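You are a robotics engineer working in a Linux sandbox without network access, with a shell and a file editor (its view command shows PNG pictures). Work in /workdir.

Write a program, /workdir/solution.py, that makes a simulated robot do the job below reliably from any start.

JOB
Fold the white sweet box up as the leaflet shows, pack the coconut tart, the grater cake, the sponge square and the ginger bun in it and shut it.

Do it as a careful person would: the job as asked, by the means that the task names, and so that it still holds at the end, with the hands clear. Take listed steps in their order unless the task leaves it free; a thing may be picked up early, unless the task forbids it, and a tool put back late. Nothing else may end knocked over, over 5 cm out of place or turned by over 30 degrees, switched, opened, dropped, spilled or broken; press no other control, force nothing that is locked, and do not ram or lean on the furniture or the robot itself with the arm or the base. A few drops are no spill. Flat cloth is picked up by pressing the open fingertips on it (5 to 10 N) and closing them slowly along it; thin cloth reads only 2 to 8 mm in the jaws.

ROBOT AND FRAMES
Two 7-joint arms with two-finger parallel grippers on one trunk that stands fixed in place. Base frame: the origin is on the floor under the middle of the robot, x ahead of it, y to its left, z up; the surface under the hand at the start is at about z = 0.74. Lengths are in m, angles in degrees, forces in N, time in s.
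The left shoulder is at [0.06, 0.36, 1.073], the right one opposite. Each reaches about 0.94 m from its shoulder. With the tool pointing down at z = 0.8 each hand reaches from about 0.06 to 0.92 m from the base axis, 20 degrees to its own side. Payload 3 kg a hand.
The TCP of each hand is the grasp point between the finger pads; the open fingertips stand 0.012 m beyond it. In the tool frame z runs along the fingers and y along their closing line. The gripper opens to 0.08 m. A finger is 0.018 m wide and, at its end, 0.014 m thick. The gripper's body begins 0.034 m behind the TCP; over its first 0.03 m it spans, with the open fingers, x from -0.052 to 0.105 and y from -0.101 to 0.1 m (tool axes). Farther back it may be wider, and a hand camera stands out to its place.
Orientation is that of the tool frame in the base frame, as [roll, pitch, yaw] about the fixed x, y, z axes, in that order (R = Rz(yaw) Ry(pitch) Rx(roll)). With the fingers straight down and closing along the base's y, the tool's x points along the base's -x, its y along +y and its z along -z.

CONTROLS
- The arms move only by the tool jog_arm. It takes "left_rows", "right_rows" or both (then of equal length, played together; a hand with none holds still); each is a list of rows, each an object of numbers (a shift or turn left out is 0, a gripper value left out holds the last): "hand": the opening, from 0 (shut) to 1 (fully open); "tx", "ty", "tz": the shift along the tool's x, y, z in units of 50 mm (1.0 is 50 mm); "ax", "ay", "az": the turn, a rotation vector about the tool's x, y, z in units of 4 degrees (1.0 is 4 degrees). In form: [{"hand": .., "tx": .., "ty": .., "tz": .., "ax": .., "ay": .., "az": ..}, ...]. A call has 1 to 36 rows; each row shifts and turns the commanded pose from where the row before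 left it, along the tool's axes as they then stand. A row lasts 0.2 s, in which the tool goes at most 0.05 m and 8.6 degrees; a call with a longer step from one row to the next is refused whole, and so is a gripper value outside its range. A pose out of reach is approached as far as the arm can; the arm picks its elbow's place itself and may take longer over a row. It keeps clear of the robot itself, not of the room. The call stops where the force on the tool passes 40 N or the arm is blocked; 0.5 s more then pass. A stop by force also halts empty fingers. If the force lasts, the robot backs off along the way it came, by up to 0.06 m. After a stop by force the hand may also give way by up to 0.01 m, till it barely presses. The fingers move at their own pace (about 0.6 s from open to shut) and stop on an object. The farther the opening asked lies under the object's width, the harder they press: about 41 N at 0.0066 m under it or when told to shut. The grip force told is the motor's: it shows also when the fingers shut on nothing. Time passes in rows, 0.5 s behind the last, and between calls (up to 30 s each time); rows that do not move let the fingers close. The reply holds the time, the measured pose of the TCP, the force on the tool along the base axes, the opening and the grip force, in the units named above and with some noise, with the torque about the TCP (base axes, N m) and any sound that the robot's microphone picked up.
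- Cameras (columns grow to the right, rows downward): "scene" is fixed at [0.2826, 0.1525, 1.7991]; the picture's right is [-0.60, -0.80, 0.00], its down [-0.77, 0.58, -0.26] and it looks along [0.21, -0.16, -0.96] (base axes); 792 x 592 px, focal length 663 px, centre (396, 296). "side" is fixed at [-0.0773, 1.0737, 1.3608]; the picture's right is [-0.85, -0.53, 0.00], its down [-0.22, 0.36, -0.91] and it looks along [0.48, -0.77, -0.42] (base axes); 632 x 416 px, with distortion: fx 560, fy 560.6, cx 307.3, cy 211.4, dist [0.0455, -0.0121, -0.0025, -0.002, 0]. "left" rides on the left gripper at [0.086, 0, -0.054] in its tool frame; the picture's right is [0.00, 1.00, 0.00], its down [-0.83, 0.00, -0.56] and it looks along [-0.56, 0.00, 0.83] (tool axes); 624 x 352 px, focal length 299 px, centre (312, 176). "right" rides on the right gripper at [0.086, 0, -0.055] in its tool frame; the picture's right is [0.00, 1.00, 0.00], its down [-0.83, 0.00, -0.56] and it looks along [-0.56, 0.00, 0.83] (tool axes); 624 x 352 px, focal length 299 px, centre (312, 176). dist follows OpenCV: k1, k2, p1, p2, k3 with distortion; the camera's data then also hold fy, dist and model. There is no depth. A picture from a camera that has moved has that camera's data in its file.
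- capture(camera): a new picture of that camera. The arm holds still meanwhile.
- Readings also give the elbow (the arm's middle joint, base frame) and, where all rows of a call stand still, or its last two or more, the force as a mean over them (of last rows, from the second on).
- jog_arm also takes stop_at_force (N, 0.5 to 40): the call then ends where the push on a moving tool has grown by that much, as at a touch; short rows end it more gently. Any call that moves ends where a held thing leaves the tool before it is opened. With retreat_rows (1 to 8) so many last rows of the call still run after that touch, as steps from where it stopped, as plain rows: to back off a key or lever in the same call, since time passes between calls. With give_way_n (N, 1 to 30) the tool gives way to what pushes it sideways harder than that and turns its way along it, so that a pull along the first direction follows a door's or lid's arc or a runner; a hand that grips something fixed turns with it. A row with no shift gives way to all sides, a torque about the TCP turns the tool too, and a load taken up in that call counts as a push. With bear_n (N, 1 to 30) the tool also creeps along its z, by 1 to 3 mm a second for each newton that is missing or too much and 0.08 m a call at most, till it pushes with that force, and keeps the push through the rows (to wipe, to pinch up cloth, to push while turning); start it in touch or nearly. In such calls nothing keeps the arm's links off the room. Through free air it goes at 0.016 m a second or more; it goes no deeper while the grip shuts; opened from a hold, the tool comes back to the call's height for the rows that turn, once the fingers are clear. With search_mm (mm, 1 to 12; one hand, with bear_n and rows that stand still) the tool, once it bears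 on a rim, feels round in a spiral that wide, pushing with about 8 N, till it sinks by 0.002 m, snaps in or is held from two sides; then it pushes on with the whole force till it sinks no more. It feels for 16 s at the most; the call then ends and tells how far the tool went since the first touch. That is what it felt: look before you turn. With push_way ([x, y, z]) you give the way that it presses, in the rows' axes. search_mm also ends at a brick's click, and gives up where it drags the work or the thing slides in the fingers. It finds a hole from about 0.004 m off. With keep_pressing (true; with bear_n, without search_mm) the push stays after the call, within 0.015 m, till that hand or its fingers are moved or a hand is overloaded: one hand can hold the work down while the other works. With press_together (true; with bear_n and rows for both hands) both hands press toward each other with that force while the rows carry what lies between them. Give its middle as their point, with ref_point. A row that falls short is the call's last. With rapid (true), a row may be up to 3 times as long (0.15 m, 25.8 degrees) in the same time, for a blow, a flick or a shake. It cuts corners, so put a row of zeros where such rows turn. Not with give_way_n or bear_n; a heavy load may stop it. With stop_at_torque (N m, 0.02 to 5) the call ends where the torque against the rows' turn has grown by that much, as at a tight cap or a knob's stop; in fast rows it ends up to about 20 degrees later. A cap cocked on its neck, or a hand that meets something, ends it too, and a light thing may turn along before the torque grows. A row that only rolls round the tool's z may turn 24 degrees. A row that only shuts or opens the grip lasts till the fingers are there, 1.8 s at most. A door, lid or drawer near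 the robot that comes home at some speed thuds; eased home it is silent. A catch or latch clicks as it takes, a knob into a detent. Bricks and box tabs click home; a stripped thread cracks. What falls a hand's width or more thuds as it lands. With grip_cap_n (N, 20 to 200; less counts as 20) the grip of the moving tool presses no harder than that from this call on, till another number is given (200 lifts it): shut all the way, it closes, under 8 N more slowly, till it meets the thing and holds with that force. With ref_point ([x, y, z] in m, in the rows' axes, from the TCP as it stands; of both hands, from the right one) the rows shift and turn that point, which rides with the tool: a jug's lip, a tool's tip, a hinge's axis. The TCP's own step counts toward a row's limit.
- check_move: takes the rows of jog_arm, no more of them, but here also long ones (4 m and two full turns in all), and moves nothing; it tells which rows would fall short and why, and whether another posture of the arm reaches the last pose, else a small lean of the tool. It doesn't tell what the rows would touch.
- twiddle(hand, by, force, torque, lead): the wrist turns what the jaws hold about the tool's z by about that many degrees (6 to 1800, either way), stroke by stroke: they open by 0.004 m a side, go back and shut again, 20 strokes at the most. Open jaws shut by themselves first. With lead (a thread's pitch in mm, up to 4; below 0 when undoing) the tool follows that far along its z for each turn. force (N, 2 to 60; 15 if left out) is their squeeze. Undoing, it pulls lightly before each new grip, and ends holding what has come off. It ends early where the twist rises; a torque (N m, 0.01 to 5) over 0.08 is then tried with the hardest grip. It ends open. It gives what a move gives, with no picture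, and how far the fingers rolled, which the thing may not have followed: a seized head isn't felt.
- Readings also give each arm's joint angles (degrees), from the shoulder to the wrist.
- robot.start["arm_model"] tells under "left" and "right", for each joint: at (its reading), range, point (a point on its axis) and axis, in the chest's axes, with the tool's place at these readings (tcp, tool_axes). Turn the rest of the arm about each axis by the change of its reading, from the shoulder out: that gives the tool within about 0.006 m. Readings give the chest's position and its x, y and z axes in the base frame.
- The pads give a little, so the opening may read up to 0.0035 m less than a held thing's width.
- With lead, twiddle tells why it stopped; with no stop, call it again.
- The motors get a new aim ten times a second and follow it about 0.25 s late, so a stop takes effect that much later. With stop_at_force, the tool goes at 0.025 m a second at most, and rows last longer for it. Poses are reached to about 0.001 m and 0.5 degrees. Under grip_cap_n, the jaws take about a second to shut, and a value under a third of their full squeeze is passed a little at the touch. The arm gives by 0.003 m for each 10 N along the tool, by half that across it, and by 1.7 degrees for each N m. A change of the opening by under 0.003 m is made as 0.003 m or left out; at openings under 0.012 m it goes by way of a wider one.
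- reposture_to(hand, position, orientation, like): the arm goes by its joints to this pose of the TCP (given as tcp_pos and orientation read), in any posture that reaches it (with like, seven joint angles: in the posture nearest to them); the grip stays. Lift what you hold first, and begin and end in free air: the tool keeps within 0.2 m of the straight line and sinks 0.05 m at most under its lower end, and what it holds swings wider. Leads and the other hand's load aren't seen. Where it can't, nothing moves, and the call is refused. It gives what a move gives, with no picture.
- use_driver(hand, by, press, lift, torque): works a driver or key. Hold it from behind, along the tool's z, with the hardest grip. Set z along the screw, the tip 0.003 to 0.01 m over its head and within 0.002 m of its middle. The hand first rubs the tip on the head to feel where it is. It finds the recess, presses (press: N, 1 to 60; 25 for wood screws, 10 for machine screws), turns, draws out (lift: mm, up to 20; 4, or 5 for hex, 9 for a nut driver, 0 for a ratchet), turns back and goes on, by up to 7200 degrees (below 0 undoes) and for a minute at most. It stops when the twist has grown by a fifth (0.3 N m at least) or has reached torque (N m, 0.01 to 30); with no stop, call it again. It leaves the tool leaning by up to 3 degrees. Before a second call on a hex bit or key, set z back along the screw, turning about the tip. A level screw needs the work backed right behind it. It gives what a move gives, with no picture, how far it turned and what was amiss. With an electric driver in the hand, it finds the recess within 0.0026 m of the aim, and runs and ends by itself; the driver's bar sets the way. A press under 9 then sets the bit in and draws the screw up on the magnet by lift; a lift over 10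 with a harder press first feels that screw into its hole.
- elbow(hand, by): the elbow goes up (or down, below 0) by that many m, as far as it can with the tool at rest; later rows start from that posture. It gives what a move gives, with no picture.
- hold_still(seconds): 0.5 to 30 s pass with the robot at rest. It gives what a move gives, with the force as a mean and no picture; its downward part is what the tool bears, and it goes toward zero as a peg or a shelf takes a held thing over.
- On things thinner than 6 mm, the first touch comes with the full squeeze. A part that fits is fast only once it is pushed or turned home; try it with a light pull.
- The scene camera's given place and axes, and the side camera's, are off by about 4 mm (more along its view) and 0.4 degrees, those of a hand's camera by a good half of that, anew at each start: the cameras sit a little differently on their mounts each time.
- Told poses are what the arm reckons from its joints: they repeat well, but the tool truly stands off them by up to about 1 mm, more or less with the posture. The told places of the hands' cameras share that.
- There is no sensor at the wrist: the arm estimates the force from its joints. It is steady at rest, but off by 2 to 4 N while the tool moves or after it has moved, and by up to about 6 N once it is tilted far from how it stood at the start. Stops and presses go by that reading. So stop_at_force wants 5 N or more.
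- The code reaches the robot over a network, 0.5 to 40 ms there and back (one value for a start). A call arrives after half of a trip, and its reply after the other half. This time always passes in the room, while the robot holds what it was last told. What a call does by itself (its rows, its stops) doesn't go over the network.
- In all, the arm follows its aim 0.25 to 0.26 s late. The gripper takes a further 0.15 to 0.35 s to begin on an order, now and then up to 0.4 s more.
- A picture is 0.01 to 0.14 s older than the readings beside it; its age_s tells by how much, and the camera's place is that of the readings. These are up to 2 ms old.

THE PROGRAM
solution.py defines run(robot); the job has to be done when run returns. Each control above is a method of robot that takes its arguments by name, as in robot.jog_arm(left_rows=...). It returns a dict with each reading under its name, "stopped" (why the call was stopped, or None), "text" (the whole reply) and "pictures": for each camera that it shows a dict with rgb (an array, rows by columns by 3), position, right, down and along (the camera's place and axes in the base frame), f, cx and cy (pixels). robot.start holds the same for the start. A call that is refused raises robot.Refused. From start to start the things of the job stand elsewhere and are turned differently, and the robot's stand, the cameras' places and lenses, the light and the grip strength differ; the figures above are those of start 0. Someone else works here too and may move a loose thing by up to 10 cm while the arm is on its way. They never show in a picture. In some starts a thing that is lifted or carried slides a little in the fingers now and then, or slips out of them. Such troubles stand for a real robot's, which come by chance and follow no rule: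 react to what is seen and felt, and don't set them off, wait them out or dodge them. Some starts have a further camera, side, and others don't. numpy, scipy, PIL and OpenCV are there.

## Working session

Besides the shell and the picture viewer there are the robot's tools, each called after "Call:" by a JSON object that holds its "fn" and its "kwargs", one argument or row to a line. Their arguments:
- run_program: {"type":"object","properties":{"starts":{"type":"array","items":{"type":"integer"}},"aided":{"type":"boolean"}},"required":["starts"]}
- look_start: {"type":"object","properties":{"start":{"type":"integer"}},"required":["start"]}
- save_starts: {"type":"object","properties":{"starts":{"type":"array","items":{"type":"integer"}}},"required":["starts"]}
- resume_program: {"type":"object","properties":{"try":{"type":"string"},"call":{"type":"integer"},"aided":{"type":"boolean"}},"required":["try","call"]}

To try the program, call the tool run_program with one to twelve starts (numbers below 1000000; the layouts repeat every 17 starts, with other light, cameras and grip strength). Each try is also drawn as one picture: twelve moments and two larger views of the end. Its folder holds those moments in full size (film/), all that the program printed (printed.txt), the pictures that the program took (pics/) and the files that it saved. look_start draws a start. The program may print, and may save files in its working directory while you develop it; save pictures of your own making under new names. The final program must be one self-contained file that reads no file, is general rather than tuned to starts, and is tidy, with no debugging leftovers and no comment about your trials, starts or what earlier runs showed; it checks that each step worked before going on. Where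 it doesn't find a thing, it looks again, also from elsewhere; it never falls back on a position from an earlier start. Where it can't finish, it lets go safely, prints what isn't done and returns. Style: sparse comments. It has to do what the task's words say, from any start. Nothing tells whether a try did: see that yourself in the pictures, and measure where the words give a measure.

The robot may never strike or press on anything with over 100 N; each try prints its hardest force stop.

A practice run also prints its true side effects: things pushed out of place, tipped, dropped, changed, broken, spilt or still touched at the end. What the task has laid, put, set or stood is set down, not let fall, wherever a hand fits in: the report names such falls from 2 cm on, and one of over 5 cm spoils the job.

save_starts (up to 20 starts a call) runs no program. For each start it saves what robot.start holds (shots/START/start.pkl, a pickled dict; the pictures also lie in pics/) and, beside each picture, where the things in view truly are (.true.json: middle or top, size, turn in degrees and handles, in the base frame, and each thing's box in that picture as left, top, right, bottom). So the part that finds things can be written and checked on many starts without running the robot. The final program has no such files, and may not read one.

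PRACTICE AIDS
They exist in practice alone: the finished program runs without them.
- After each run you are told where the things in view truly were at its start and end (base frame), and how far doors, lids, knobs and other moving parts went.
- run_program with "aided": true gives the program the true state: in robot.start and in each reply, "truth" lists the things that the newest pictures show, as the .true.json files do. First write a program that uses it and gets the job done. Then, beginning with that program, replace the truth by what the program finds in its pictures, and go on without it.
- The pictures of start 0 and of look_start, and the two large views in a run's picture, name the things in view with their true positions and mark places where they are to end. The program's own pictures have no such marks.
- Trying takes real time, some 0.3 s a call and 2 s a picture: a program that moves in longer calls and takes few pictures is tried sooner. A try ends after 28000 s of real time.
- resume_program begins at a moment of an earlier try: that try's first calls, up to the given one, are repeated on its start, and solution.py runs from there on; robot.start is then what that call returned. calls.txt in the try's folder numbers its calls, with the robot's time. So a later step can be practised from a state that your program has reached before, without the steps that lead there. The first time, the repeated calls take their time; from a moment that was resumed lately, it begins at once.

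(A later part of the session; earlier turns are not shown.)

```bash
cd /workdir; cat src/c_sight.py
```

```text
# ---------------------------------------------------------------- seeing

# log(red / green) and log(green / blue), less those of the table in the same picture
HUES = {'table': (0, 0), 'card': (-0.59, -0.08), 'wood': (-0.36, 0.24), 'brown': (-0.16, 0.33),
        'pink': (0.11, -0.37), 'yellow': (-0.34, 0.73), 'dull brown': (-0.21, 0.17)}
LENS = V(86, 0, -54)
SLOPE = 26.8
HALO = 0.95


def grid(*axes):
    return np.stack(np.meshgrid(*axes, indexing='ij'), -1).reshape(-1, len(axes)).astype(float)


def prism(outline, low, high):
    return np.array([(*p, z) for p in outline for z in (low, high)], float)


def disc(r):
    return [(r * cosd(a), r * sind(a)) for a in range(0, 360, 15)]


def oblong(a, b):
    return grid((-a / 2, a / 2), (-b / 2, b / 2))


# name: (the part of it that has its colours, these, openings to try on it, its place in the box)
BROWN = ('brown', 'dull brown')
SWEETS = {'coconut tart': (prism(disc(20.5), 19, 19), BROWN, (54, 45.5, 42), (34, 36)),
          'grater cake': (prism(oblong(43, 43), 17, 20), ['pink'], (50, 44.2, 40.7), (-34, 36)),
          'sponge square': (prism(oblong(45.5, 45.5), 0, 19), ['yellow'], (51, 45.4, 42), (34, -32)),
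          'ginger bun': (np.vstack([prism(disc(25.5), 0, 12), prism(disc(21), 20, 20)]), BROWN, (54, 46.5, 43), (-34, -32))}


class View:
    """A picture whose pixels are sorted by hue; fix holds the camera's shift and turn, and its arm's joint offsets."""

    def __init__(self, camera, picture, fix, screws):
        self.camera, self.fix, self.screws = camera, fix, screws
        self.eye = 1000 * V(*picture['position'])
        self.axes = np.array([picture[k] for k in ('right', 'down', 'along')], float).T
        self.f, self.centre = picture['f'], V(picture['cx'], picture['cy']) - 0.5
        rgb = cv2.GaussianBlur(np.float32(picture['rgb']), (0, 0), 0.8) + 3
        hue = np.log(rgb[..., :2] / rgb[..., 1:])
        red = (hue[..., 0] > 0.48) & (np.abs(hue[..., 1] - 0.12) < 0.15)
        cast = np.median(hue[red], 0) if red.mean() > 0.02 else V(0.63, 0.12)
        self.kind = np.argmin([((hue - np.float32(cast + h)) ** 2).sum(-1) for h in HUES.values()], 0)
        self.tint = np.float32(rgb[..., 0] - rgb[..., 1] * np.exp(cast[0] + HUES['card'][0]))
        self.clear, self.over = rgb[..., 0] > 30, None

    def project(self, P, fix=None):
        """Pixels and depths of points."""
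        fix = self.fix if fix is None else fix
        twist = fix[..., 6:] @ self.screws
        d = (P - np.cross(twist[..., :3], P) - twist[..., 3:] - self.eye) @ self.axes - fix[..., :3]
        d = d - np.cross(np.radians(fix[..., 3:6]), d)
        depth = np.maximum(d[..., 2], 10)
        return np.clip(self.centre + self.f * d[..., :2] / depth[..., None], -9e3, 9e3), depth

    def cover(self, solids):
        """The pixels that some convex solids cover."""
        mask = np.zeros(self.kind.shape, np.uint8)
        for P in solids:
            pixels, depth = self.project(P)
            if depth.min() <= 10:
                pixels, depth = self.project((P + (P[:, None] - P) * np.linspace(0, 1, 12)[:, None, None, None]).reshape(-1, 3))
            if depth.max() > 10:
                cv2.fillConvexPoly(mask, cv2.convexHull(np.int32(16 * pixels[depth > 10])), 1, shift=4)
        return mask > 0

    def hide(self, centres, radii):
        """Blank out what some balls cover."""
        rows, columns = self.kind.shape
        pixels = grid(np.arange(1.5, rows, 4), np.arange(1.5, columns, 4))[:, ::-1]
        rays = np.c_[pixels - self.centre, np.full(len(pixels), self.f)] @ self.axes.T
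        rays /= np.linalg.norm(rays, axis=1, keepdims=True)
        d = centres - self.eye
        hit = (rays @ d.T > np.sqrt(np.maximum((d * d).sum(1) - radii ** 2, 0))).any(1)
        self.clear &= cv2.resize(np.uint8(hit).reshape(len(np.arange(1.5, rows, 4)), -1), (columns, rows)) == 0

    def votes(self, *kinds):
        """1 where one of these kinds shows, -1 where another does, 0 where nothing can be seen."""
        return np.float32(np.where(np.isin(self.kind, [list(HUES).index(k) for k in kinds]), 1, -1) * self.clear)

    def areas(self, scale):
        """Each pixel's area: above 0 for card over the table, below 0 for bare table away from the card's cut edges."""
        card, table = self.votes('card') > 0, cv2.erode(np.uint8(self.votes('table') > 0), np.ones((5, 5)))
        bare = table * (cv2.distanceTransform(np.uint8(~card), cv2.DIST_L2, 3) > 3 * scale)
        return (np.float32(self.over & card) - bare) / scale ** 2

    @staticmethod
    def read(image, pixels, smooth=False):
        flat = np.float32(pixels).reshape(-1, pixels.shape[-2], 2)
        values = cv2.remap(np.float32(image), flat, None, cv2.INTER_LINEAR if smooth else cv2.INTER_NEAREST)
        return values.reshape(pixels.shape[:-1])

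    def outline(self, points, solids):
        """The rim points on the silhouette: their pixels, outward normals, pixels to the mm and noise in mm.

        Where the card's brown cut face shows, the edge is seen in the middle of that."""
        pixels, depth = self.project(points)
        p, ahead, mate, middle = pixels.transpose(1, 0, 2)
        scale = self.f / depth[:, 0]
        run = np.linalg.norm(ahead - p, axis=1)
        normal = (ahead - p)[:, ::-1] * (1, -1) / (run[:, None] + 1e-9)
        normal *= np.sign(((p - middle) * normal).sum(1))[:, None]
        probe = p[:, None] + normal[:, None] * V(-3, 2, 3.5, 5)[:, None]
        thick = ((p - mate) * normal).sum(1)
        keep = ((thick >= 0) & (run > 0.5 * scale) & (depth[:, 0] > 40)
                & self.read(self.clear, probe).all(1) & ~self.read(self.cover(solids), probe[:, 1:]).any(1))
        out = np.cross(points[:, 1] - points[:, 0], points[:, 2] - points[:, 0])
        cut = thick * (((points[:, 0] - points[:, 3]) * out).sum(1) * ((self.eye - points[:, 0]) * out).sum(1) > 0)
        p = p - normal * np.minimum(cut / 2, 1.6)[:, None]
        noise = np.hypot(0.7, np.maximum(0.5, 0.35 * cut) / scale)
        return np.flatnonzero(keep), p[keep], normal[keep], scale[keep], noise[keep]

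    def belied(self, p, normal, scale):
        """Where the table shows inside a supposed edge, or card on the table outside it."""
        probe = p[:, None] + normal[:, None] * (np.outer(scale, (-4, 3)) + (-1, 2))[..., None]
        return ((self.read(self.kind, probe) == [list(HUES).index(k) for k in ('table', 'card')])
                * self.read(self.over, probe)).any(1)

    def edges(self, p, normal, reach):
        """How far along each normal the card gives way to a coloured ground; nan where it doesn't."""
        steps = np.arange(-26, 26.1, 0.5)
        line = p[:, None] + normal[:, None] * steps[:, None]
        tint = self.read(self.tint, line, True)
        rise, inner, at_ = tint[:, 6:] - tint[:, :-6], tint[:, :-6], steps[3:-3]
        clear = self.read(self.clear, line)
        good = (np.abs(at_) <= reach[:, None] + 1) & (inner < rise) & (clear[:, 6:] * clear[:, :-6] > 0)
        k = np.argmax(rise * good * (1 - 0.3 * np.abs(at_) / reach[:, None]), 1).clip(4, len(at_) - 5)
        near = k[:, None] + np.arange(-4, 5)
        top = np.take_along_axis(rise, near, 1)
        weight = np.maximum(top - 0.7 * top.max(1, keepdims=True), 0) + 1e-9
        found = (top[:, 4] > 12) & good[np.arange(len(k)), k]
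        return np.where(found, (at_[near] * weight).sum(1) / weight.sum(1) - HALO, np.nan)


def ballot(views, *kinds):
    return [view.votes(*kinds) for view in views]


class Eyes(Arms):
    """Keeps track of the box, of its crease angles and of what stands round it."""

    def __init__(self, robot):
        super().__init__(robot)
        self.angles = dict.fromkeys(CREASES, 0.0)
        self.doubt = dict.fromkeys(CREASES, 0.3)
        self.top, self.sweets, self.laden, self.holder = None, {}, None, None
        self.trust = block_diag(*map(self.first_trust, CAMERAS))

    def first_trust(self, camera):
        """The inverse covariance of a camera's fix: an arm's joints may be off, but its tool is not, much."""
        mount = (4 if camera == 'scene' else 2.5) * V(1, 1, 1.5, 0.1, 0.1, 0.1)
        trust = np.diag(np.r_[mount, np.full(7, 0.25)] ** -2)
        if camera in HANDS:
            w, v = np.split(screws(camera, self.joints(camera)), 2, 1)
            shift = (np.cross(w, self.aim[camera][0]) + v) / 0.8
            trust[6:, 6:] += shift @ shift.T
        return trust

    def view(self, camera):
        view = View(camera, self.call('capture', camera=camera)['pictures'][camera], self.fix[camera],
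                    screws(camera, self.joints(camera)) if camera in HANDS else np.zeros((7, 6)))
        for hand in HANDS:
            if hand != camera:
                view.hide(balls(hand, self.joints(hand))[:-8], BALL_R[:-8] + 8)
            p, R = self.true(hand, self.measured(hand))
            finger = np.vstack([grid((-11, 11), (-2, 16), [14]), grid((-15, 15), (-2, 32), [-30])])
            parts = [(finger + (0, self.width(hand) / 2, 0)) * (1, s, 1) for s in (1, -1)]
            parts += [prism(disc(34), -2, 24)] * (hand == self.laden)
            view.clear &= ~view.cover([p + P @ R.T for P in parts])
        return view

    def views(self, *cameras):
        return self.blind([self.view(camera) for camera in cameras])

    def blind(self, views):
        """Mark the table in the pictures and blank out the leaflet: it and the floor look like the card."""
        x, low, high = self.top
        for view in views:
            view.over = view.cover([grid((x + 8, 1100), (low + 10, high - 10), [self.table])])
            if 'leaflet' in self.things:
                centre, axes, half = self.things['leaflet']
                view.clear &= ~view.cover([centre + (grid(*[(-1, 1)] * 3) * (half + (0, 12, 6))) @ axes.T])
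        return views

    def solids(self, angles):
        return [self.origin + P @ self.axes.T for P in corners(angles).values()]

    def search(self, views, votes, inside, outside, *ranges):
        """Where, within ranges of x, y and yaw, a pattern of points fits the pictures best, and how well."""
        points = np.vstack([inside, outside])
        weight = np.r_[np.full(len(inside), 0.5 / len(inside)), np.full(len(outside), -0.5 / len(outside))]
        axes = [np.arange(low, high + 1, step) for (low, high), step in zip(ranges, (15, 15, 7))]
        for steps in ((4, 4, 2), (1, 1, 0.5), None):
            places = grid(axes[0], axes[1], [self.table])[:, None]
            scores = np.array([sum(view.read(vote, view.project(places + points @ Rz(yaw).T)[0]) @ weight
                                   for view, vote in zip(views, votes)) for yaw in axes[2]])
            i, j = np.unravel_index(np.argmax(scores), scores.shape)
            best = V(*places[j, 0, :2], axes[2][i])
            axes = steps and [b + step * np.arange(-3, 4) for b, step in zip(best, steps)]
        return best, scores[i, j]

    def search_box(self, views, *ranges):
        parts = corners(self.angles).values()
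        inside = np.vstack([P.mean(0) + (P[:len(P) // 2] - P.mean(0)) * k for P in parts for k in (0.35, 0.75)])
        plan = np.zeros((400, 400), np.uint8)
        for P in parts:
            cv2.fillConvexPoly(plan, cv2.convexHull(np.int32(P[:, :2] / 2 + 200)), 1)
        ring = cv2.findContours(cv2.dilate(plan, np.ones((13, 13))), cv2.RETR_EXTERNAL, cv2.CHAIN_APPROX_NONE)[0][0]
        ring = 2.0 * (ring[::10, 0] - 200)
        self.spot = self.search(views, ballot(views, 'card'), inside, np.c_[ring, np.zeros(len(ring))], *ranges)[0]

    def scan(self, views, name):
        """Set a crease to the angle at which the box covers most card and least table."""
        middle = self.origin + self.axes @ corners(self.angles)[name].mean(0)
        votes = [view.areas(view.f / np.linalg.norm(middle - view.eye)) for view in views]
        usual = self.angles[name]
        self.angles[name] = max([usual, *range(0, 113, 7)], key=lambda a: -8 * abs(a - usual) + sum(
            vote[view.cover(solids)].sum() for solids in [self.solids({**self.angles, name: a})]
            for view, vote in zip(views, votes)))

    def rim(self, states):
        """The rim points in the base frame for each row of x, y, yaw and crease angles."""
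        angles = dict(zip(CREASES, states[:, 3:].T))
        T = hinge(np.zeros(3), Rz(states[:, 2]))
        T[:, :2, 3], T[:, 2, 3] = states[:, :2], self.table
        return np.stack([T @ folded(name, angles) for name in PANELS], 1)[..., :3, :]

    def fit(self, views, loose=(), slack=20.0):
        """Fit the box's silhouette to the edges in the pictures; gives the share of it that was found."""
        n = 3 + len(CREASES)
        state = prior = np.r_[self.spot, list(self.angles.values()), np.ravel(list(self.fix.values()))]
        sigma = np.r_[slack, slack, 0.4 * slack, [15 if c in loose else self.doubt[c] for c in CREASES]]
        root = block_diag(np.diag(1 / sigma), cholesky(self.trust))
        for reach in (10, 7, 5, 3, 2, 2):
            states = state + np.vstack([0 * state, 0.01 * np.eye(len(state))])
            self.adjust(state[n:])
            T = self.rim(states[:, :n])
            points = np.einsum('nij,nkj->nki', T[0, RIM_PANEL], RIM)
            solids = [P @ M[:, :3].T + M[:, 3] for P, M in zip(SLABS.values(), T[0])]
            A, b, hits, faults = [root], [root @ (prior - state)], 0, 0
            for view in views:
                index, p, normal, scale, noise = view.outline(points, solids)
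                if not len(index):
                    continue
                miss = view.edges(p, normal, np.clip(reach * scale, 2, 22)) / scale
                hit = np.abs(miss) < 2.5 * noise
                hits, faults = hits + hit.sum(), faults + (view.belied(p, normal, scale) & ~hit).sum()
                k = n + 13 * CAMERAS.index(view.camera)
                moves = view.project(np.einsum('snij,nj->sni', T[:, RIM_PANEL[index]], RIM[index, 0]),
                                     states[:, None, k:k + 13])[0]
                J = ((moves[1:] - moves[0]) * normal).sum(-1).T / 0.01 / scale[:, None]
                weight = np.nan_to_num(1 / (2 * noise) / np.hypot(1, miss / np.maximum(0.4 * reach, noise)))
                A.append(J * weight[:, None])
                b.append(np.nan_to_num(miss) * weight)
            A = np.vstack(A)
            spread = np.linalg.inv(A.T @ A)
            state = state + spread @ A.T @ np.concatenate(b)
        self.spot, self.angles = state[:3], dict(zip(CREASES, np.maximum(state[3:n], LEAST)))
        self.spread = dict(zip(('x', 'y', 'yaw', *CREASES), np.sqrt(np.diag(spread))))
        self.lesson = state[n:], np.linalg.inv(spread[n:, n:])
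        self.adjust(prior[n:])
        return hits / (hits + faults + 5)

    def adjust(self, fixes):
        for camera, fix in zip(CAMERAS, fixes.reshape(3, -1)):
            self.fix[camera][:] = fix

    def learn(self, weight):
        """Take over, with some weight, what the last fit tells of the cameras and the arms."""
        (fixes, trust), old = self.lesson, np.ravel(list(self.fix.values()))
        self.trust += weight * (trust - self.trust)
        self.adjust(old + np.linalg.solve(self.trust, weight * trust @ (fixes - old)))

    def look(self, *cameras, loose=(), views=None):
        """Measure the box, and anew the loose creases; gives how far it is from where it was thought to be."""
        views = views or self.views(*cameras)
        spot, angles = self.spot.copy(), dict(self.angles)
        for attempt in range(3):
            slack = 1.2 if self.holder and not attempt else 20
            if attempt:
                self.spot, self.angles = spot.copy(), dict(angles)
            if attempt == 2:
                self.search_box(views, *[(x - d, x + d) for x, d in zip(spot, (135, 135, 49))])
            for name in loose if attempt else ():
                self.scan(views, name)
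            share = self.fit(views, loose, slack)
            if not attempt and share > 0.7 and loose:
                for name in loose:
                    self.scan(views, name)
                share = self.fit(views, loose, slack)
            if share > 0.7:
                self.doubt = {c: min(8 if c in loose else d, 1 + self.spread[c]) for c, d in self.doubt.items()}
                self.learn(0.3 * (share > 0.85))
                self.note_box()
                return np.linalg.norm((self.spot - spot) * (1, 1, 2))
        self.spot, self.angles = spot, angles
        raise Trouble('the box does not look as it should')

    def expect(self, name, angle, doubt=3.0):
        self.angles[name], self.doubt[name] = angle, doubt
        self.note_box()

    def note_box(self):
        parts = corners(self.angles)
        for name, names in (('lid', LID), ('tray', set(PANELS) - set(LID))):
            P = np.vstack([parts[k] for k in names])
            low, high = P.min(0), P.max(0) + (0, 0, 15)
            self.things[name] = self.origin + self.axes @ (low + high) / 2, self.axes, (high - low) / 2

    def find_leaflet(self, views):
        up = V(sind(SLOPE), 0, cosd(SLOPE))
        inside = grid([0], np.linspace(-195, 195, 14), [0])[:, None] + np.outer((12, 35, 90, 150), up)
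        ends = grid([0], (-226, 226), [0])[:, None] + np.outer(np.linspace(0, 150, 10), up)
        outside = np.vstack([grid([-12], np.linspace(-200, 200, 30), [0]), ends.reshape(-1, 3)])
        (x, y, yaw), score = self.search(views, ballot(views, 'card'), inside.reshape(-1, 3), outside,
                                         (self.top[0] + 250, 1050), (-250, 600), (-35, 35))
        if score > 0.4:
            axes = Rz(yaw) @ Ry(SLOPE)
            self.things['leaflet'] = V(x, y, self.table) + axes @ (20, 0, 150), axes, V(20, 210, 150)
        return score > 0.4

    def find_board(self, views):
        inside = np.vstack([grid((-38, 38), np.linspace(-150, 150, 14), [12]), grid((-20, 0, 20), (-154, 154), [12])])
        outside = np.vstack([grid((-60, 60), np.linspace(-150, 150, 14), [3]), grid((-30, 0, 30), (-175, 175), [3])])
        (x, y, yaw), score = self.search(views, ballot(views, 'wood'), inside, outside,
                                         (self.top[0] + 40, 900), (-500, 250), (0, 180))
        if score > 0.4:
            self.things['board'] = V(x, y, self.table + 6), Rz(yaw), V(47.5, 162.5, 6)
        return score > 0.4

    def find_top(self, views):
        """Note the table's near edge and its two ends."""
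        def floor(P):
            return np.any([view.read(view.votes('wood'), view.project(P)[0]) > 0 for view in views], 0)

        def votes(x, y):
            P = grid(x, y, [self.table]).reshape(len(x), len(y), 3)
            seen = np.any([view.read(view.votes('table'), view.project(P)[0]) > 0 for view in views], 0)
            return np.where(floor(P), -1, seen)

        x, y = np.arange(150, 650, 4), np.arange(0, 1100, 10)
        edge = x[np.argmin(np.cumsum(votes(x, y[:50] - 100).sum(1)))] + 2.0
        ends = [s * y[np.argmax(np.cumsum(votes(edge + np.arange(30, 300, 15), s * y).sum(0)))] for s in (-1, 1)]
        self.top = edge, *ends

    def in_box(self, point):
        u, v, _ = np.abs(self.axes.T @ (V(*point[:2], self.table) - self.origin))
        return u < 66 and v < 66

    def ground(self, x, y):
        """The height of what a sweet stands on there."""
        on_board = 'board' in self.things and block_gap(V(x, y, self.table + 6), [self.things['board']]) < 0
        return self.table + (3 if self.in_box((x, y)) else 12 if on_board else 0)

    def find_sweet(self, views, name, around=None):
        """Look for a sweet all over the table, or round a point; notes where it stands and how it is turned."""
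        ranges = [(c - 30, c + 30) for c in around[:2]] if around is not None else [(self.top[0], 950), (-600, 600)]
        shape, colours = SWEETS[name][:2]
        inside, outside = prism(disc(13)[::3] + disc(6)[::6], 26, 26)[::2], prism(disc(40)[::2], 26, 26)[::2]
        votes = ballot(views, *colours)

        def masks(spot, size=1.0):
            solid = V(*spot[:2], self.ground(*spot[:2])) + shape * (size, size, 1) @ Rz(spot[2]).T
            return [view.cover([solid]) for view in views]

        def tally(spot, size):
            covered = np.concatenate([vote[mask] for vote, mask in zip(votes, masks(spot, size))])
            return V((covered > 0).sum(), (covered < 0).sum())

        def lead(spot):
            return tally(spot, 1.0) @ (1, -1)

        for _ in range(3):
            spot, score = self.search(views, votes, inside, outside, *ranges, (0, 0))
            if score < 0.55:
                break
            for step in (4, 2, 1, 0.5):
                spot = max((V(*spot[:2], spot[2] + a) for a in np.arange(-4, 5) * 2.5 * step), key=lead)
                for _ in range(4):
                    spot = max((spot + step * V(*d, 0) for d in ((0, 0), (1, 0), (-1, 0), (0, 1), (0, -1))), key=lead)
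            own, wide = tally(spot, 1.0), tally(spot, 1.3)
            fill, spill = own[0] / (own.sum() + 1), (wide - own)[0] / ((wide - own).sum() + 1)
            log('  find', name, spot, round(score, 2), round(fill, 2), round(spill, 2))  #D
            if colours is not BROWN or fill > 0.78 and spill < 0.35:
                self.sweets[name] = V(*spot[:2], self.ground(*spot[:2])), spot[2]
                self.things[name] = self.sweets[name][0] + (0, 0, 10), np.eye(3), V(24, 24, 10)
                return True
            votes = [np.where(mask, -1, vote) for vote, mask in zip(votes, masks(spot, 1.5))]
        return False
```

```bash
cd /workdir; sed -n 1,500p src/d_steps.py
```

```text
# ---------------------------------------------------------------- poses on the box
# A "ways" function gives the variants of one hand's job: for each key, the poses that it has to pass.

def gaze(point, yaw, distance, lean=0.0):
    """The pose from which the hand's camera looks at a point, facing yaw."""
    return at(point, LENS + distance * V(-0.56, 0, 0.83), tool(yaw, lean))


def foot(u, v, z, R, width=0):
    """The pose with the lowest corner of the fingertips at height z and their middle over (u, v)."""
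    drop = 9 * abs(R[2, 0]) + (width / 2 + 14) * abs(R[2, 1])
    return at((u, v, z + drop), (0, 0, 12), R)


def raised(pose, z=84):
    return V(*pose[0][:2], z), pose[1]


def from_above(*poses, height=70):
    return [moved(poses[0], dz=height), *poses]


def hold_ways(places, yaws, leans, width=70, z=3):
    """Ways to press the card down with the fingertips."""
    return {(u, v, yaw, lean, roll): from_above(foot(u, v, z, tool(yaw, lean, roll), width))
            for u, v in places for yaw in yaws for lean, roll in leans}


class Crease:
    """A crease on the table at (u, v), whose panel lies toward yaw when flat; roll turns the hand round."""

    def __init__(self, u, v, yaw, length, roll=0):
        self.point, self.axes, self.length, self.roll = V(u, v, 1.5), Rz(yaw), length, roll

    def pose(self, out, up, lean, across=0.0, depth=12.0):
        """The jaws close across the crease; (out, up) is where the point (across, depth) of the tool goes."""
        lean = Ry(lean)
        p = V(out, 0, up) - lean @ V(across, 0, -depth)
        return self.point + self.axes @ p, self.axes @ lean @ tool(-90, 0, self.roll)

    def pad(self, a, squeeze):
        """The outer pad of the open jaws pressing on the panel's edge."""
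        return self.pose(self.length * cosd(a) + 1.5 * sind(a) - squeeze, self.length * sind(a) - 3.5, 3, 37)

    def bite(self, a, lean, depth):
        """The panel's edge between the jaws, which need not lie along it."""
        slant = abs(90 - lean - a)
        r = self.length - (depth + 3 * sind(slant)) / cosd(slant) / 2
        return self.pose(r * cosd(a), r * sind(a), lean, 0, 12 - depth / 2)

    def pinch(self, a, depth=11):
        return moved(self.bite(a, 90 - a, depth), dz=2)

    def lay(self, a, lean, push, width, r):
        """The outer fingertip on the back of a panel that is bent far over."""
        return self.pose(r * cosd(a) + 1.5 * sind(a), r * sind(a) - 1.5 * cosd(a) - push, lean, width / 2)


ROLLS = (0, 180)


def side(s, roll, v=0):
    return Crease(81.5 * s, v, 90 - 90 * s, 48.5, roll)


def front_end(roll):
    return Crease(0, -135.5, -90, 52.5, roll)


def front_wall(roll, v, z, across=0.0):
    return Crease(0, 0, -90, 0, roll).pose(-v, z - 1.5, 0, across)


def flap(roll):
    return Crease(0, 298, 90, 40, roll)


def wing(s, roll):
    return Crease(77 * s, 235, 90 - 90 * s, 41, roll)


def stroke_ways():
    return {r: from_above(c.pad(0, -6), c.pad(0, 7), c.pad(50, 2)) for r in ROLLS for c in [side(1, r, 25)]}


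def flip_ways(s):
    return {(r, top): from_above(c.bite(22, 22, 11), c.pinch(70), c.pinch(top))
            for top in (122, 110) for r in ROLLS for c in [side(s, r)]}


def tilted(crease, a):
    """The far side is held upright and lifted, so that the base turns up about the near side's crease."""
    return moved(crease.pinch(90), 163 * (cosd(a) - 1), 0, 163 * sind(a))


def tilt_ways():
    return {r: from_above(c.pinch(70), c.pinch(90), tilted(c, 46)) for r in ROLLS for c in [side(1, r, 22)]}


def overfold_path(s, yaw, start):
    """The shut fingers push a side far over."""
    way = [(V(s * (95.5 + 39 * cosd(a) + 1.5 * sind(a)), 10, 13.5 + 39 * sind(a) - 1.5 * cosd(a)), tool(yaw))
           for a in span(start, 166, 10)]
    return from_above(moved(way[0], 32 * s, 0, -6), *way)


def overfold_ways(s, start=65):
    return {yaw: overfold_path(s, yaw, start) for yaw in (90, -90)}


EAR_TOP = {1: 158, -1: 108}


def ear_pose(s, e, roll, a, upright=86, lift=0):
    """The jaws, from above, on the ear at side s and end e."""
    name = f'{SIDES[s]} {ENDS[e]} ear'
    grasp = astride(s * (109 + e + lift), e * (129.5 + 4 * e), 90 - 90 * s, roll)
    return riding(name, {SIDES[s] + ' side': upright, name: a}, grasp)


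def ear_ways(s, e, a=-5, upright=86):
    return {r: [ear_pose(s, e, r, a, upright, 60)] + [ear_pose(s, e, r, b, upright) for b in (a, 75, EAR_TOP[e])]
            for r in (90, -90)}


def end_pose(roll, front, top):
    """The jaws on the end of the front wall's strip."""
    return moved(riding('inner', {'front': front, 'top': top}, astride(0, -177, -90, roll + 90)), dz=1)


def front_ways():
    return {r: from_above(c.pad(0, -5), c.pad(0, 7), c.bite(25, 22, 11), end_pose(r, 0, 68), end_pose(r, 78, 32))
            for r in ROLLS for c in [front_end(r)]}


# front wall's angle, bend of the strip beyond it, and how far along that strip the finger is
ROLL_OVER = [(38, 32, 45), (50, 60, 45), (62, 80, 45), (74, 95, 44), (82, 108, 30), (86, 130, 30), (88, 155, 29)]


def roll_pose(roll, front, bend, along):
    """The inner finger pushes the strip over the top, then hooks it down."""
    top = min(bend - 14, 90)
    _, v, z = spot_on('inner', {'front': front, 'top': top, 'inner': bend - top}, 0, -135.5 - along, 0)
    return front_wall(roll, v - 14 * (front + bend < 180), z, -26)


def roll_ways(front=38, bend=32):
    return {r: from_above(moved(roll_pose(r, front, bend, 45), dv=-16), roll_pose(r, *ROLL_OVER[3]),
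                          front_wall(r, -83.5, 5), height=45) for r in ROLLS}


def tipped(pose, a, lift=0.0):
    """The pose when the tray is tipped about its front edge."""
    return moved(about(pose, (0, -88, 0), Rx(a)), dz=lift)


def tray_ways(tip=30):
    """Ways to hold the tray by its front wall."""
    return {(r, lean): from_above(g, tipped(g, tip, tip), g) for lean in (0, 20) for r in ROLLS
            for g in [about(front_wall(r, -83.5, 27.5), (0, -83.5, 40), Ry(-lean))]}


UPRIGHT = V(86, 4, -14)


def flap_pose(roll, back, lid, bend, tip=0, out=0):
    """The jaws on the flap."""
    return tipped(riding('flap', {'back': back, 'lid': lid, 'flap': bend}, astride(0, 323 + out, 90, roll + 90)), tip, tip)


def flap_ways(back=0, lid=0, bend=0):
    tip = max(0, 30 - back - lid)
    return {r: [flap_pose(r, back, lid, bend, tip, 50), flap_pose(r, back, lid, bend, tip), flap_pose(r, *UPRIGHT),
                c.pinch(70, 15), c.pinch(122, 15), c.pose(-30, 5, 0)] for r in ROLLS for c in [flap(r)]}


def wing_ways(s):
    return {r: [c.pose(35, 130, 0), c.pinch(70, 15), c.pinch(122, 15)] for r in ROLLS for c in [wing(s, r)]}


def behind(total, tip=0):
    """The shut fingers on the outside of the lid, which stands at the angle `total` to the base."""
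    R = tool(90, np.interp(total + tip, (35, 55, 90, 130, 180), (55, 45, 30, 22, 8)))
    lid = np.interp(total, (0, 40, 90, 140, 180), (0, 8, 20, 50, 90))
    r = np.interp(total, (0, 90, 140, 180), (130, 148, 140, 135))
    p, P = tipped(riding('lid', {'back': total - lid, 'lid': lid}, (V(0, 135.5 + r, 0), np.eye(3))), tip, tip)
    return at(p - 9 * abs(P[:, 2] @ R[:, 0]) * P[:, 2], (0, 0, 12), R)


def raise_ways(start, tip, top):
    return {0: [moved(behind(start, tip), dv=75, dz=30), behind(start, tip), behind(start + 25, tip), behind(70), behind(top)]}


def rim_ways():
    return {0: from_above(at((0, -88, 51), (0, 0, 12), tool(-90, 35, 180)))}


def cheek(s, back, lid, u, lean):
    """A corner of the shut fingertips on a wing, at the distance u from the middle."""
    R = tool(90 - 102 * s, lean, 180)
    corner = np.sign(R.T @ V(-s, -0.01, 0)) * V(9, 14, 0) + V(0, 0, 12)
    return at(spot_on('lid', {'back': back, 'lid': lid}, s * u, 263.5, 23.5), corner, R)


LID_PATH = [(62, 28), (75, 36), (82, 46), (86, 58), (88, 72)]


def cheek_ways(s, back=43, lid=17):
    return {lean: from_above(cheek(s, back, lid, 115, lean), cheek(s, back, lid, 77, lean), cheek(s, 80, 40, 77, lean),
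                             cheek(s, 88, 72, 77, lean), height=40) for lean in (22, 15)}


def lid_press(lid, yaw):
    return at(spot_on('lid', {'back': 90, 'lid': lid}, 0, 270.5, 0), (0, 0, 12), tool(yaw))


def press_ways(lid=67):
    return {yaw: from_above(lid_press(lid, yaw), lid_press(90, yaw), height=55) for yaw in (0, 180, 90, -90)}


def place_ways():
    return {yaw: [(V(u, 36, z), tool(yaw + 90 * (u < 0))) for u in (34, -34) for z in (110, 23)] for yaw in [45]}


# stage: (the hand that holds, its ways, the ways of each job of the other hand)
PAIRS = {'stroke': ('right', hold_ways([(-45, -45)], (225, 250, 200), [(25, 180), (35, 180)]), stroke_ways()),
         'tilt': ('right', hold_ways([(-104, -45)], (225, 200), [(25, 180)], 0), tilt_ways()),
         'back': ('right', hold_ways([(0, -174)], [-90], [(10, 0), (5, 180)]),
                  *[ways for s in SIDES for ways in (overfold_ways(s), ear_ways(s, 1))]),
         'front': ('left', hold_ways([(0, 126)], [90], [(18, 180), (25, 0)]),
                   ear_ways(1, -1), ear_ways(-1, -1), front_ways(), roll_ways()),
         'lid': ('right', tray_ways(), flap_ways(), wing_ways(1), wing_ways(-1), raise_ways(-22, 30, 100)),
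         'bend': ('right', rim_ways(), raise_ways(20, 0, 135)),
         'shut': ('right', cheek_ways(-1), cheek_ways(1))}
SINGLES = {'far flip': (flip_ways(1), HANDS), 'near flip': (flip_ways(-1), HANDS), 'pack': (place_ways(), ['right'])}


# ---------------------------------------------------------------- handling the card

class Hands(Eyes):
    """Moves that several steps share."""

    def peek(self, hands, point, yaws, distance=330, leans=(0, 20, -12)):
        """Bring a hand's camera to bear on a point of the work frame."""
        ways = {(yaw, lean): [gaze(point, yaw, distance, lean)] for yaw in yaws for lean in leans}
        return self.start(self.choose(ways, hands))

    def arrive(self, plan, loose=()):
        """Go to the plan's first pose and look again from there."""
        hand = self.start(plan, busy=self.holder is not None)
        if self.look(hand, self.holder or 'scene', loose=loose) > 20:
            raise Trouble('the box has been moved')
        return hand

    def begin(self, ways, loose=()):
        """Choose a way for a job of the free hand, or of either, and go there; gives the hand and the way's key."""
        plan = self.choose(ways, [OTHER[self.holder]], True) if self.holder else self.choose(ways)
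        return self.arrive(plan, loose), plan.key

    def pair(self, stage):
        return self.choose_pair(*PAIRS[stage], together=stage == 'shut')

    def hold_down(self, stage, width=70, depth=8):
        plan = self.pair(stage)[0]
        hand = self.arrive(plan)
        self.grip(hand, width)
        self.go(hand, moved(plan.poses[-1], dz=6))
        self.holder = hand
        self.go(hand, moved(plan.poses[-1], dz=-depth), step=3)
        self.st('hold', hand)  #D
        if self.lag(hand)[2] < depth / 3:
            raise Trouble('the fingers do not bear on the card')

    def seize(self, hand, pose, thickness=2, opening=32, back=35):
        """Come in along the fingers and shut them on the card."""
        self.go(hand, (pose[0] - back * pose[1][:, 2], pose[1]), width=opening)
        self.wait(0.5)
        self.go(hand, pose, step=15)
        self.grip(hand, 0)
        self.st('seize', hand)  #D
        self.feel(hand, thickness)

    def feel(self, hand, thickness=2, slant=2.5):
        if not thickness - 1.2 < self.width(hand) < thickness + slant:
            raise Trouble('the card is not in the jaws')

    def let_go(self, hand, height=70):
        """Free the hand from the card and lift it."""
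        if 1 < self.width(hand) < 20:
            self.grip(hand, self.width(hand) + 20)
        p, R = self.pose(hand)
        p = p - 22 * R[:, 2]
        self.go(hand, (p, R), step=6)
        self.go(hand, (p + V(0, 0, height - 20), R))
        self.holder = None if hand == self.holder else self.holder

    def withdraw(self):
        """Let go of everything and put both arms aside."""
        hands = sorted(HANDS, key=lambda hand: hand == self.holder)
        for hand in hands:
            if self.pose(hand)[0][2] < 230:
                self.let_go(hand)
        self.holder = None
        self.park_both()

    def check(self, name, low, high, *cameras, loose=()):
        """Look at a crease that has been worked; it has to rest between two angles."""
        self.look(*cameras, loose=(name, *loose))
        if not low < self.angles[name] < high:
            raise Trouble(f'the {name} rests at {self.angles[name]:.0f} degrees')

    def stroke(self, hand, crease, top, squeeze):
        """Press a pad against a flat panel's edge and take it up; True if the edge stayed on the pad."""
        self.grip(hand, 74)
        self.go(hand, moved(crease.pad(0, -5), dz=6))
        self.go(hand, crease.pad(0, -5), crease.pad(0, squeeze), step=3)
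        self.st('squeeze', hand)  #D
        self.go(hand, *[crease.pad(a, np.interp(a, (4, 12, 25, 45), (squeeze, 8, 7, 5)))
                        for a in (*span(0, 14, 1.5), *span(14, top, 4))], step=5)
        self.wait(1.5)
        self.st('stroke', hand)  #D
        held = self.last[hand + '_grip_force'] > 1.5
        self.go(hand, crease.pad(top, 1), crease.pad(top * 0.7, -1), crease.pad(top * 0.4, -7), step=6)
        self.shift(hand, dz=50)
        return held

    def flip(self, hand, crease, a):
        """Shut the jaws on a slightly raised panel and lift, so that it turns up between them."""
        lean = min(22, a) if a < 45 else max(90 - a, -20)
        depth = min(11, (crease.length * sind(a) - 1.5 - 14 * sind(lean)) / cosd(lean))
        self.grip(hand, 34)
        self.go(hand, moved(crease.bite(a, lean, depth), dz=8))
        self.go(hand, crease.bite(a, lean, depth), step=3)
        self.grip(hand, 0)
        self.st('shut', hand)  #D
        self.go(hand, *[moved(crease.bite(b, lean, depth), dz=1) for b in span(a - 1, 90 - lean, 10)], step=6)
        self.wait(0.5)
        self.st('flip', hand)  #D
        self.feel(hand, slant=8)
        return 90 - lean, depth

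    def swing(self, hand, crease, a, b, depth=11):
        self.go(hand, *[crease.pinch(c, depth) for c in span(a - 0.1, b, 5)], step=8, turn=5)

    def bend(self, hand, crease, a, top, depth=11):
        """Bend a held panel over, let the crease take a set and ease the panel back; gives its likely angle."""
        self.swing(hand, crease, a, top, depth)
        self.wait(4)
        self.st('bent', hand)  #D
        self.feel(hand, slant=8)
        self.swing(hand, crease, top, 0.6 * top, depth)
        self.let_go(hand)
        return 0.59 * top - 3

    # ------------------------------------------------------------ finding room on the table

    def clearance(self, spot, overhang=15):
        """How far the box would be there from other things, and from hanging too far over the table's edge."""
        P = np.vstack([(C + np.roll(C, 1, 0) * t) / (1 + t) for C in corners(self.angles).values() for t in (0, 0.5, 2)])
        P = V(*spot[:2], self.table) + P @ Rz(spot[2]).T
        others = self.blocks(but=('tray', 'lid', *self.packed))
        x, low, high = self.top
        return min(block_gap(P, others).min(), overhang + min(P[:, 0].min() - x, P[:, 1].min() - low, high - P[:, 1].max()))

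    def room(self, spot, stages):
        """The least room that the arms would have for some stages with the box there; failing ones go to the front."""
        here, self.spot = self.spot, V(*spot)
        try:
            least = np.inf
            for stage in list(stages):
                least = min(least, (self.pair(stage)[0] if stage in PAIRS else self.choose(*SINGLES[stage])).room)
            return least
        except Trouble:
            stages.insert(0, stages.pop(stages.index(stage)))
            return 0
        finally:
            self.spot = here

    def slide_path(self, spot):
        """Spots on a way to another that keeps off other things, or None."""
        least = min(self.clearance(self.spot), 12) - 3
        for via in ((self.spot + spot) / 2, V(*spot[:2], self.spot[2]), V(*self.spot[:2], spot[2]),
                    V(self.spot[0], spot[1], self.spot[2]), V(spot[0], *self.spot[1:])):
            way = [a + (b - a) * t for a, b in ((self.spot, via), (via, spot)) for t in (0.25, 0.5, 0.75, 1)]
            if min(map(self.clearance, way)) > least:
                return way
        return None

    def along(self, pose, spot):
        """Where a pose ends up when it goes with the box to another spot."""
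        return self.local((V(*spot[:2], self.table) + Rz(spot[2]) @ pose[0], Rz(spot[2]) @ pose[1]))

    def make_room(self, best, *stages):
        """Move the box, if need be, to where the arms can do the first of the stages, and if possible all."""
        def fine(spot, stages, margin):
            return self.clearance(spot) > margin - 8 and self.room(spot, stages) > margin

        if fine(self.spot, [stages[0]], 10):
            return
        spots = V(*best) + grid(np.arange(-160, 101, 32), np.arange(-105, 211, 35), np.arange(-36, 37, 12))
        spots = spots[np.argsort([np.linalg.norm((s - best) * (1, 1, 3)) + 0.2 * np.linalg.norm((s - self.spot) * (1, 1, 3))
                                  for s in spots])]
        spots = [spot for spot in spots if self.clearance(spot) > 12][:90]
        for wanted, margin, count in ((list(stages), 15, 20), ([stages[0]], 15, 45), ([stages[0]], 3, 90)):
            if margin < 10 and fine(self.spot, wanted, margin):
                return
            for spot in spots[:count]:
                if fine(spot, wanted, margin) and self.carry(spot):
                    return
        if self.room(self.spot, [stages[0]]) <= 0:
            raise Trouble('there is no room to go on')

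    def carry(self, spot):
        """Slide the box to a spot by its far side, or by its front wall once that is made; False if there is no way."""
        way = self.slide_path(spot)
        walled, a = self.angles['front'] > 80, self.angles['far side']
        if walled:
            handles = {key: (poses[1], tipped(poses[1], 3, 3)) for key, poses in tray_ways().items()}
        else:
            handles = {r: (side(1, r, 40).pinch(a, 14), moved(side(1, r, 40).pinch(a, 14), dz=1.5)) for r in ROLLS}
        try:
            plan = way and self.choose({key: from_above(g) + [self.along(up, s) for s in way[1::2]]
                                        for key, (g, up) in handles.items()})
        except Trouble:
            return False
        if not plan:
            return False
        log(self.n, 'carry', self.spot, spot)  #D
        hand, (g, up) = self.arrive(plan), handles[plan.key]
        self.seize(hand, g, 9 if walled else 2)
        self.go(hand, up, *[self.along(up, s) for s in way], self.along(g, spot), step=14, turn=3)
        self.spot = V(*spot)
        self.note_box()
        self.let_go(hand)
        self.look(hand, 'scene')
        return True

    def nudge(self):
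        """Push the flat blank by an edge to where its far side can be folded."""
        stages, least = ['far flip', 'stroke'], min(self.clearance(self.spot, 200), 12) - 3
        for reach in (30, 55, 80, 110, 150):
            for yaw, edge in ((0, (130, 65)), (-90, (0, -191)), (180, (-130, 65)), (90, (0, 338))):
                d = Rz(yaw)[:, 0]
                spot = self.spot - reach * self.axes @ d
                if self.clearance(spot, 130) < least or self.room(spot, stages) < 15:
                    continue
                push = {(lean, r): [foot(*(edge + d[:2] * (9 + k)), z, tool(yaw, lean, r), 76)
                                    for k, z in ((10, 70), (10, 5), (10, 0), (-reach, 0))]
                        for lean in (0, -12) for r in ROLLS}
                try:
                    plan = self.choose(push)
                except Trouble:
                    continue
                log(self.n, 'nudge', yaw, reach)  #D
                hand = self.arrive(plan)
                self.grip(hand, 76)
                self.go(hand, plan.poses[1])
                self.go(hand, plan.poses[2], step=3)
                self.go(hand, plan.poses[3], step=6)
                self.st('nudged', hand)  #D
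                self.spot = self.spot - reach * self.axes @ d
                self.go(hand, moved(self.pose(hand), *(5 * d[:2]), 5), moved(self.pose(hand), dz=70))
                return self.look(hand, 'scene')
        raise Trouble('there is no room to lift the side')


# ---------------------------------------------------------------- the job

# where both arms reach best: for the tray's walls, for the lid, and for shutting
TRAY_SPOT, LID_SPOT, SHUT_SPOT = (560, 200, 4), (575, 195, 2), (560, 120, 20)
SQUEEZES = (5, 7, 4, 6, 8, 5, 7, 3)
TRIES = 4


class Job(Hands):
    def __init__(self, robot):
        super().__init__(robot)
        self.done, self.packed, self.worked = set(), set(), ()

    def once(self, step, *args):
        if (step.__name__, *args) not in self.done:
            log(self.n, '==', step.__name__, *args, 't=%.0f' % self.last['t'])  #D
            step(*args)
            self.done.add((step.__name__, *args))

    def survey(self):
        self.park_both()
        views = [self.view('scene')]
        for hand, y in zip(HANDS, (250, -150)):
            self.start(self.choose({0: [self.local(gaze((560, y, self.table), 0, 500, 18))]}, [hand]))
        views += [self.view(hand) for hand in HANDS]
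        self.find_top(views)
        self.find_leaflet(views)
        self.find_board(views)
        self.search_box(self.blind(views), (self.top[0] - 20, 800), (-100, 500), (-75, 75))
        self.note_box()
        close = views[:1]
        for hand, v in zip(HANDS, (140, -140)):
```

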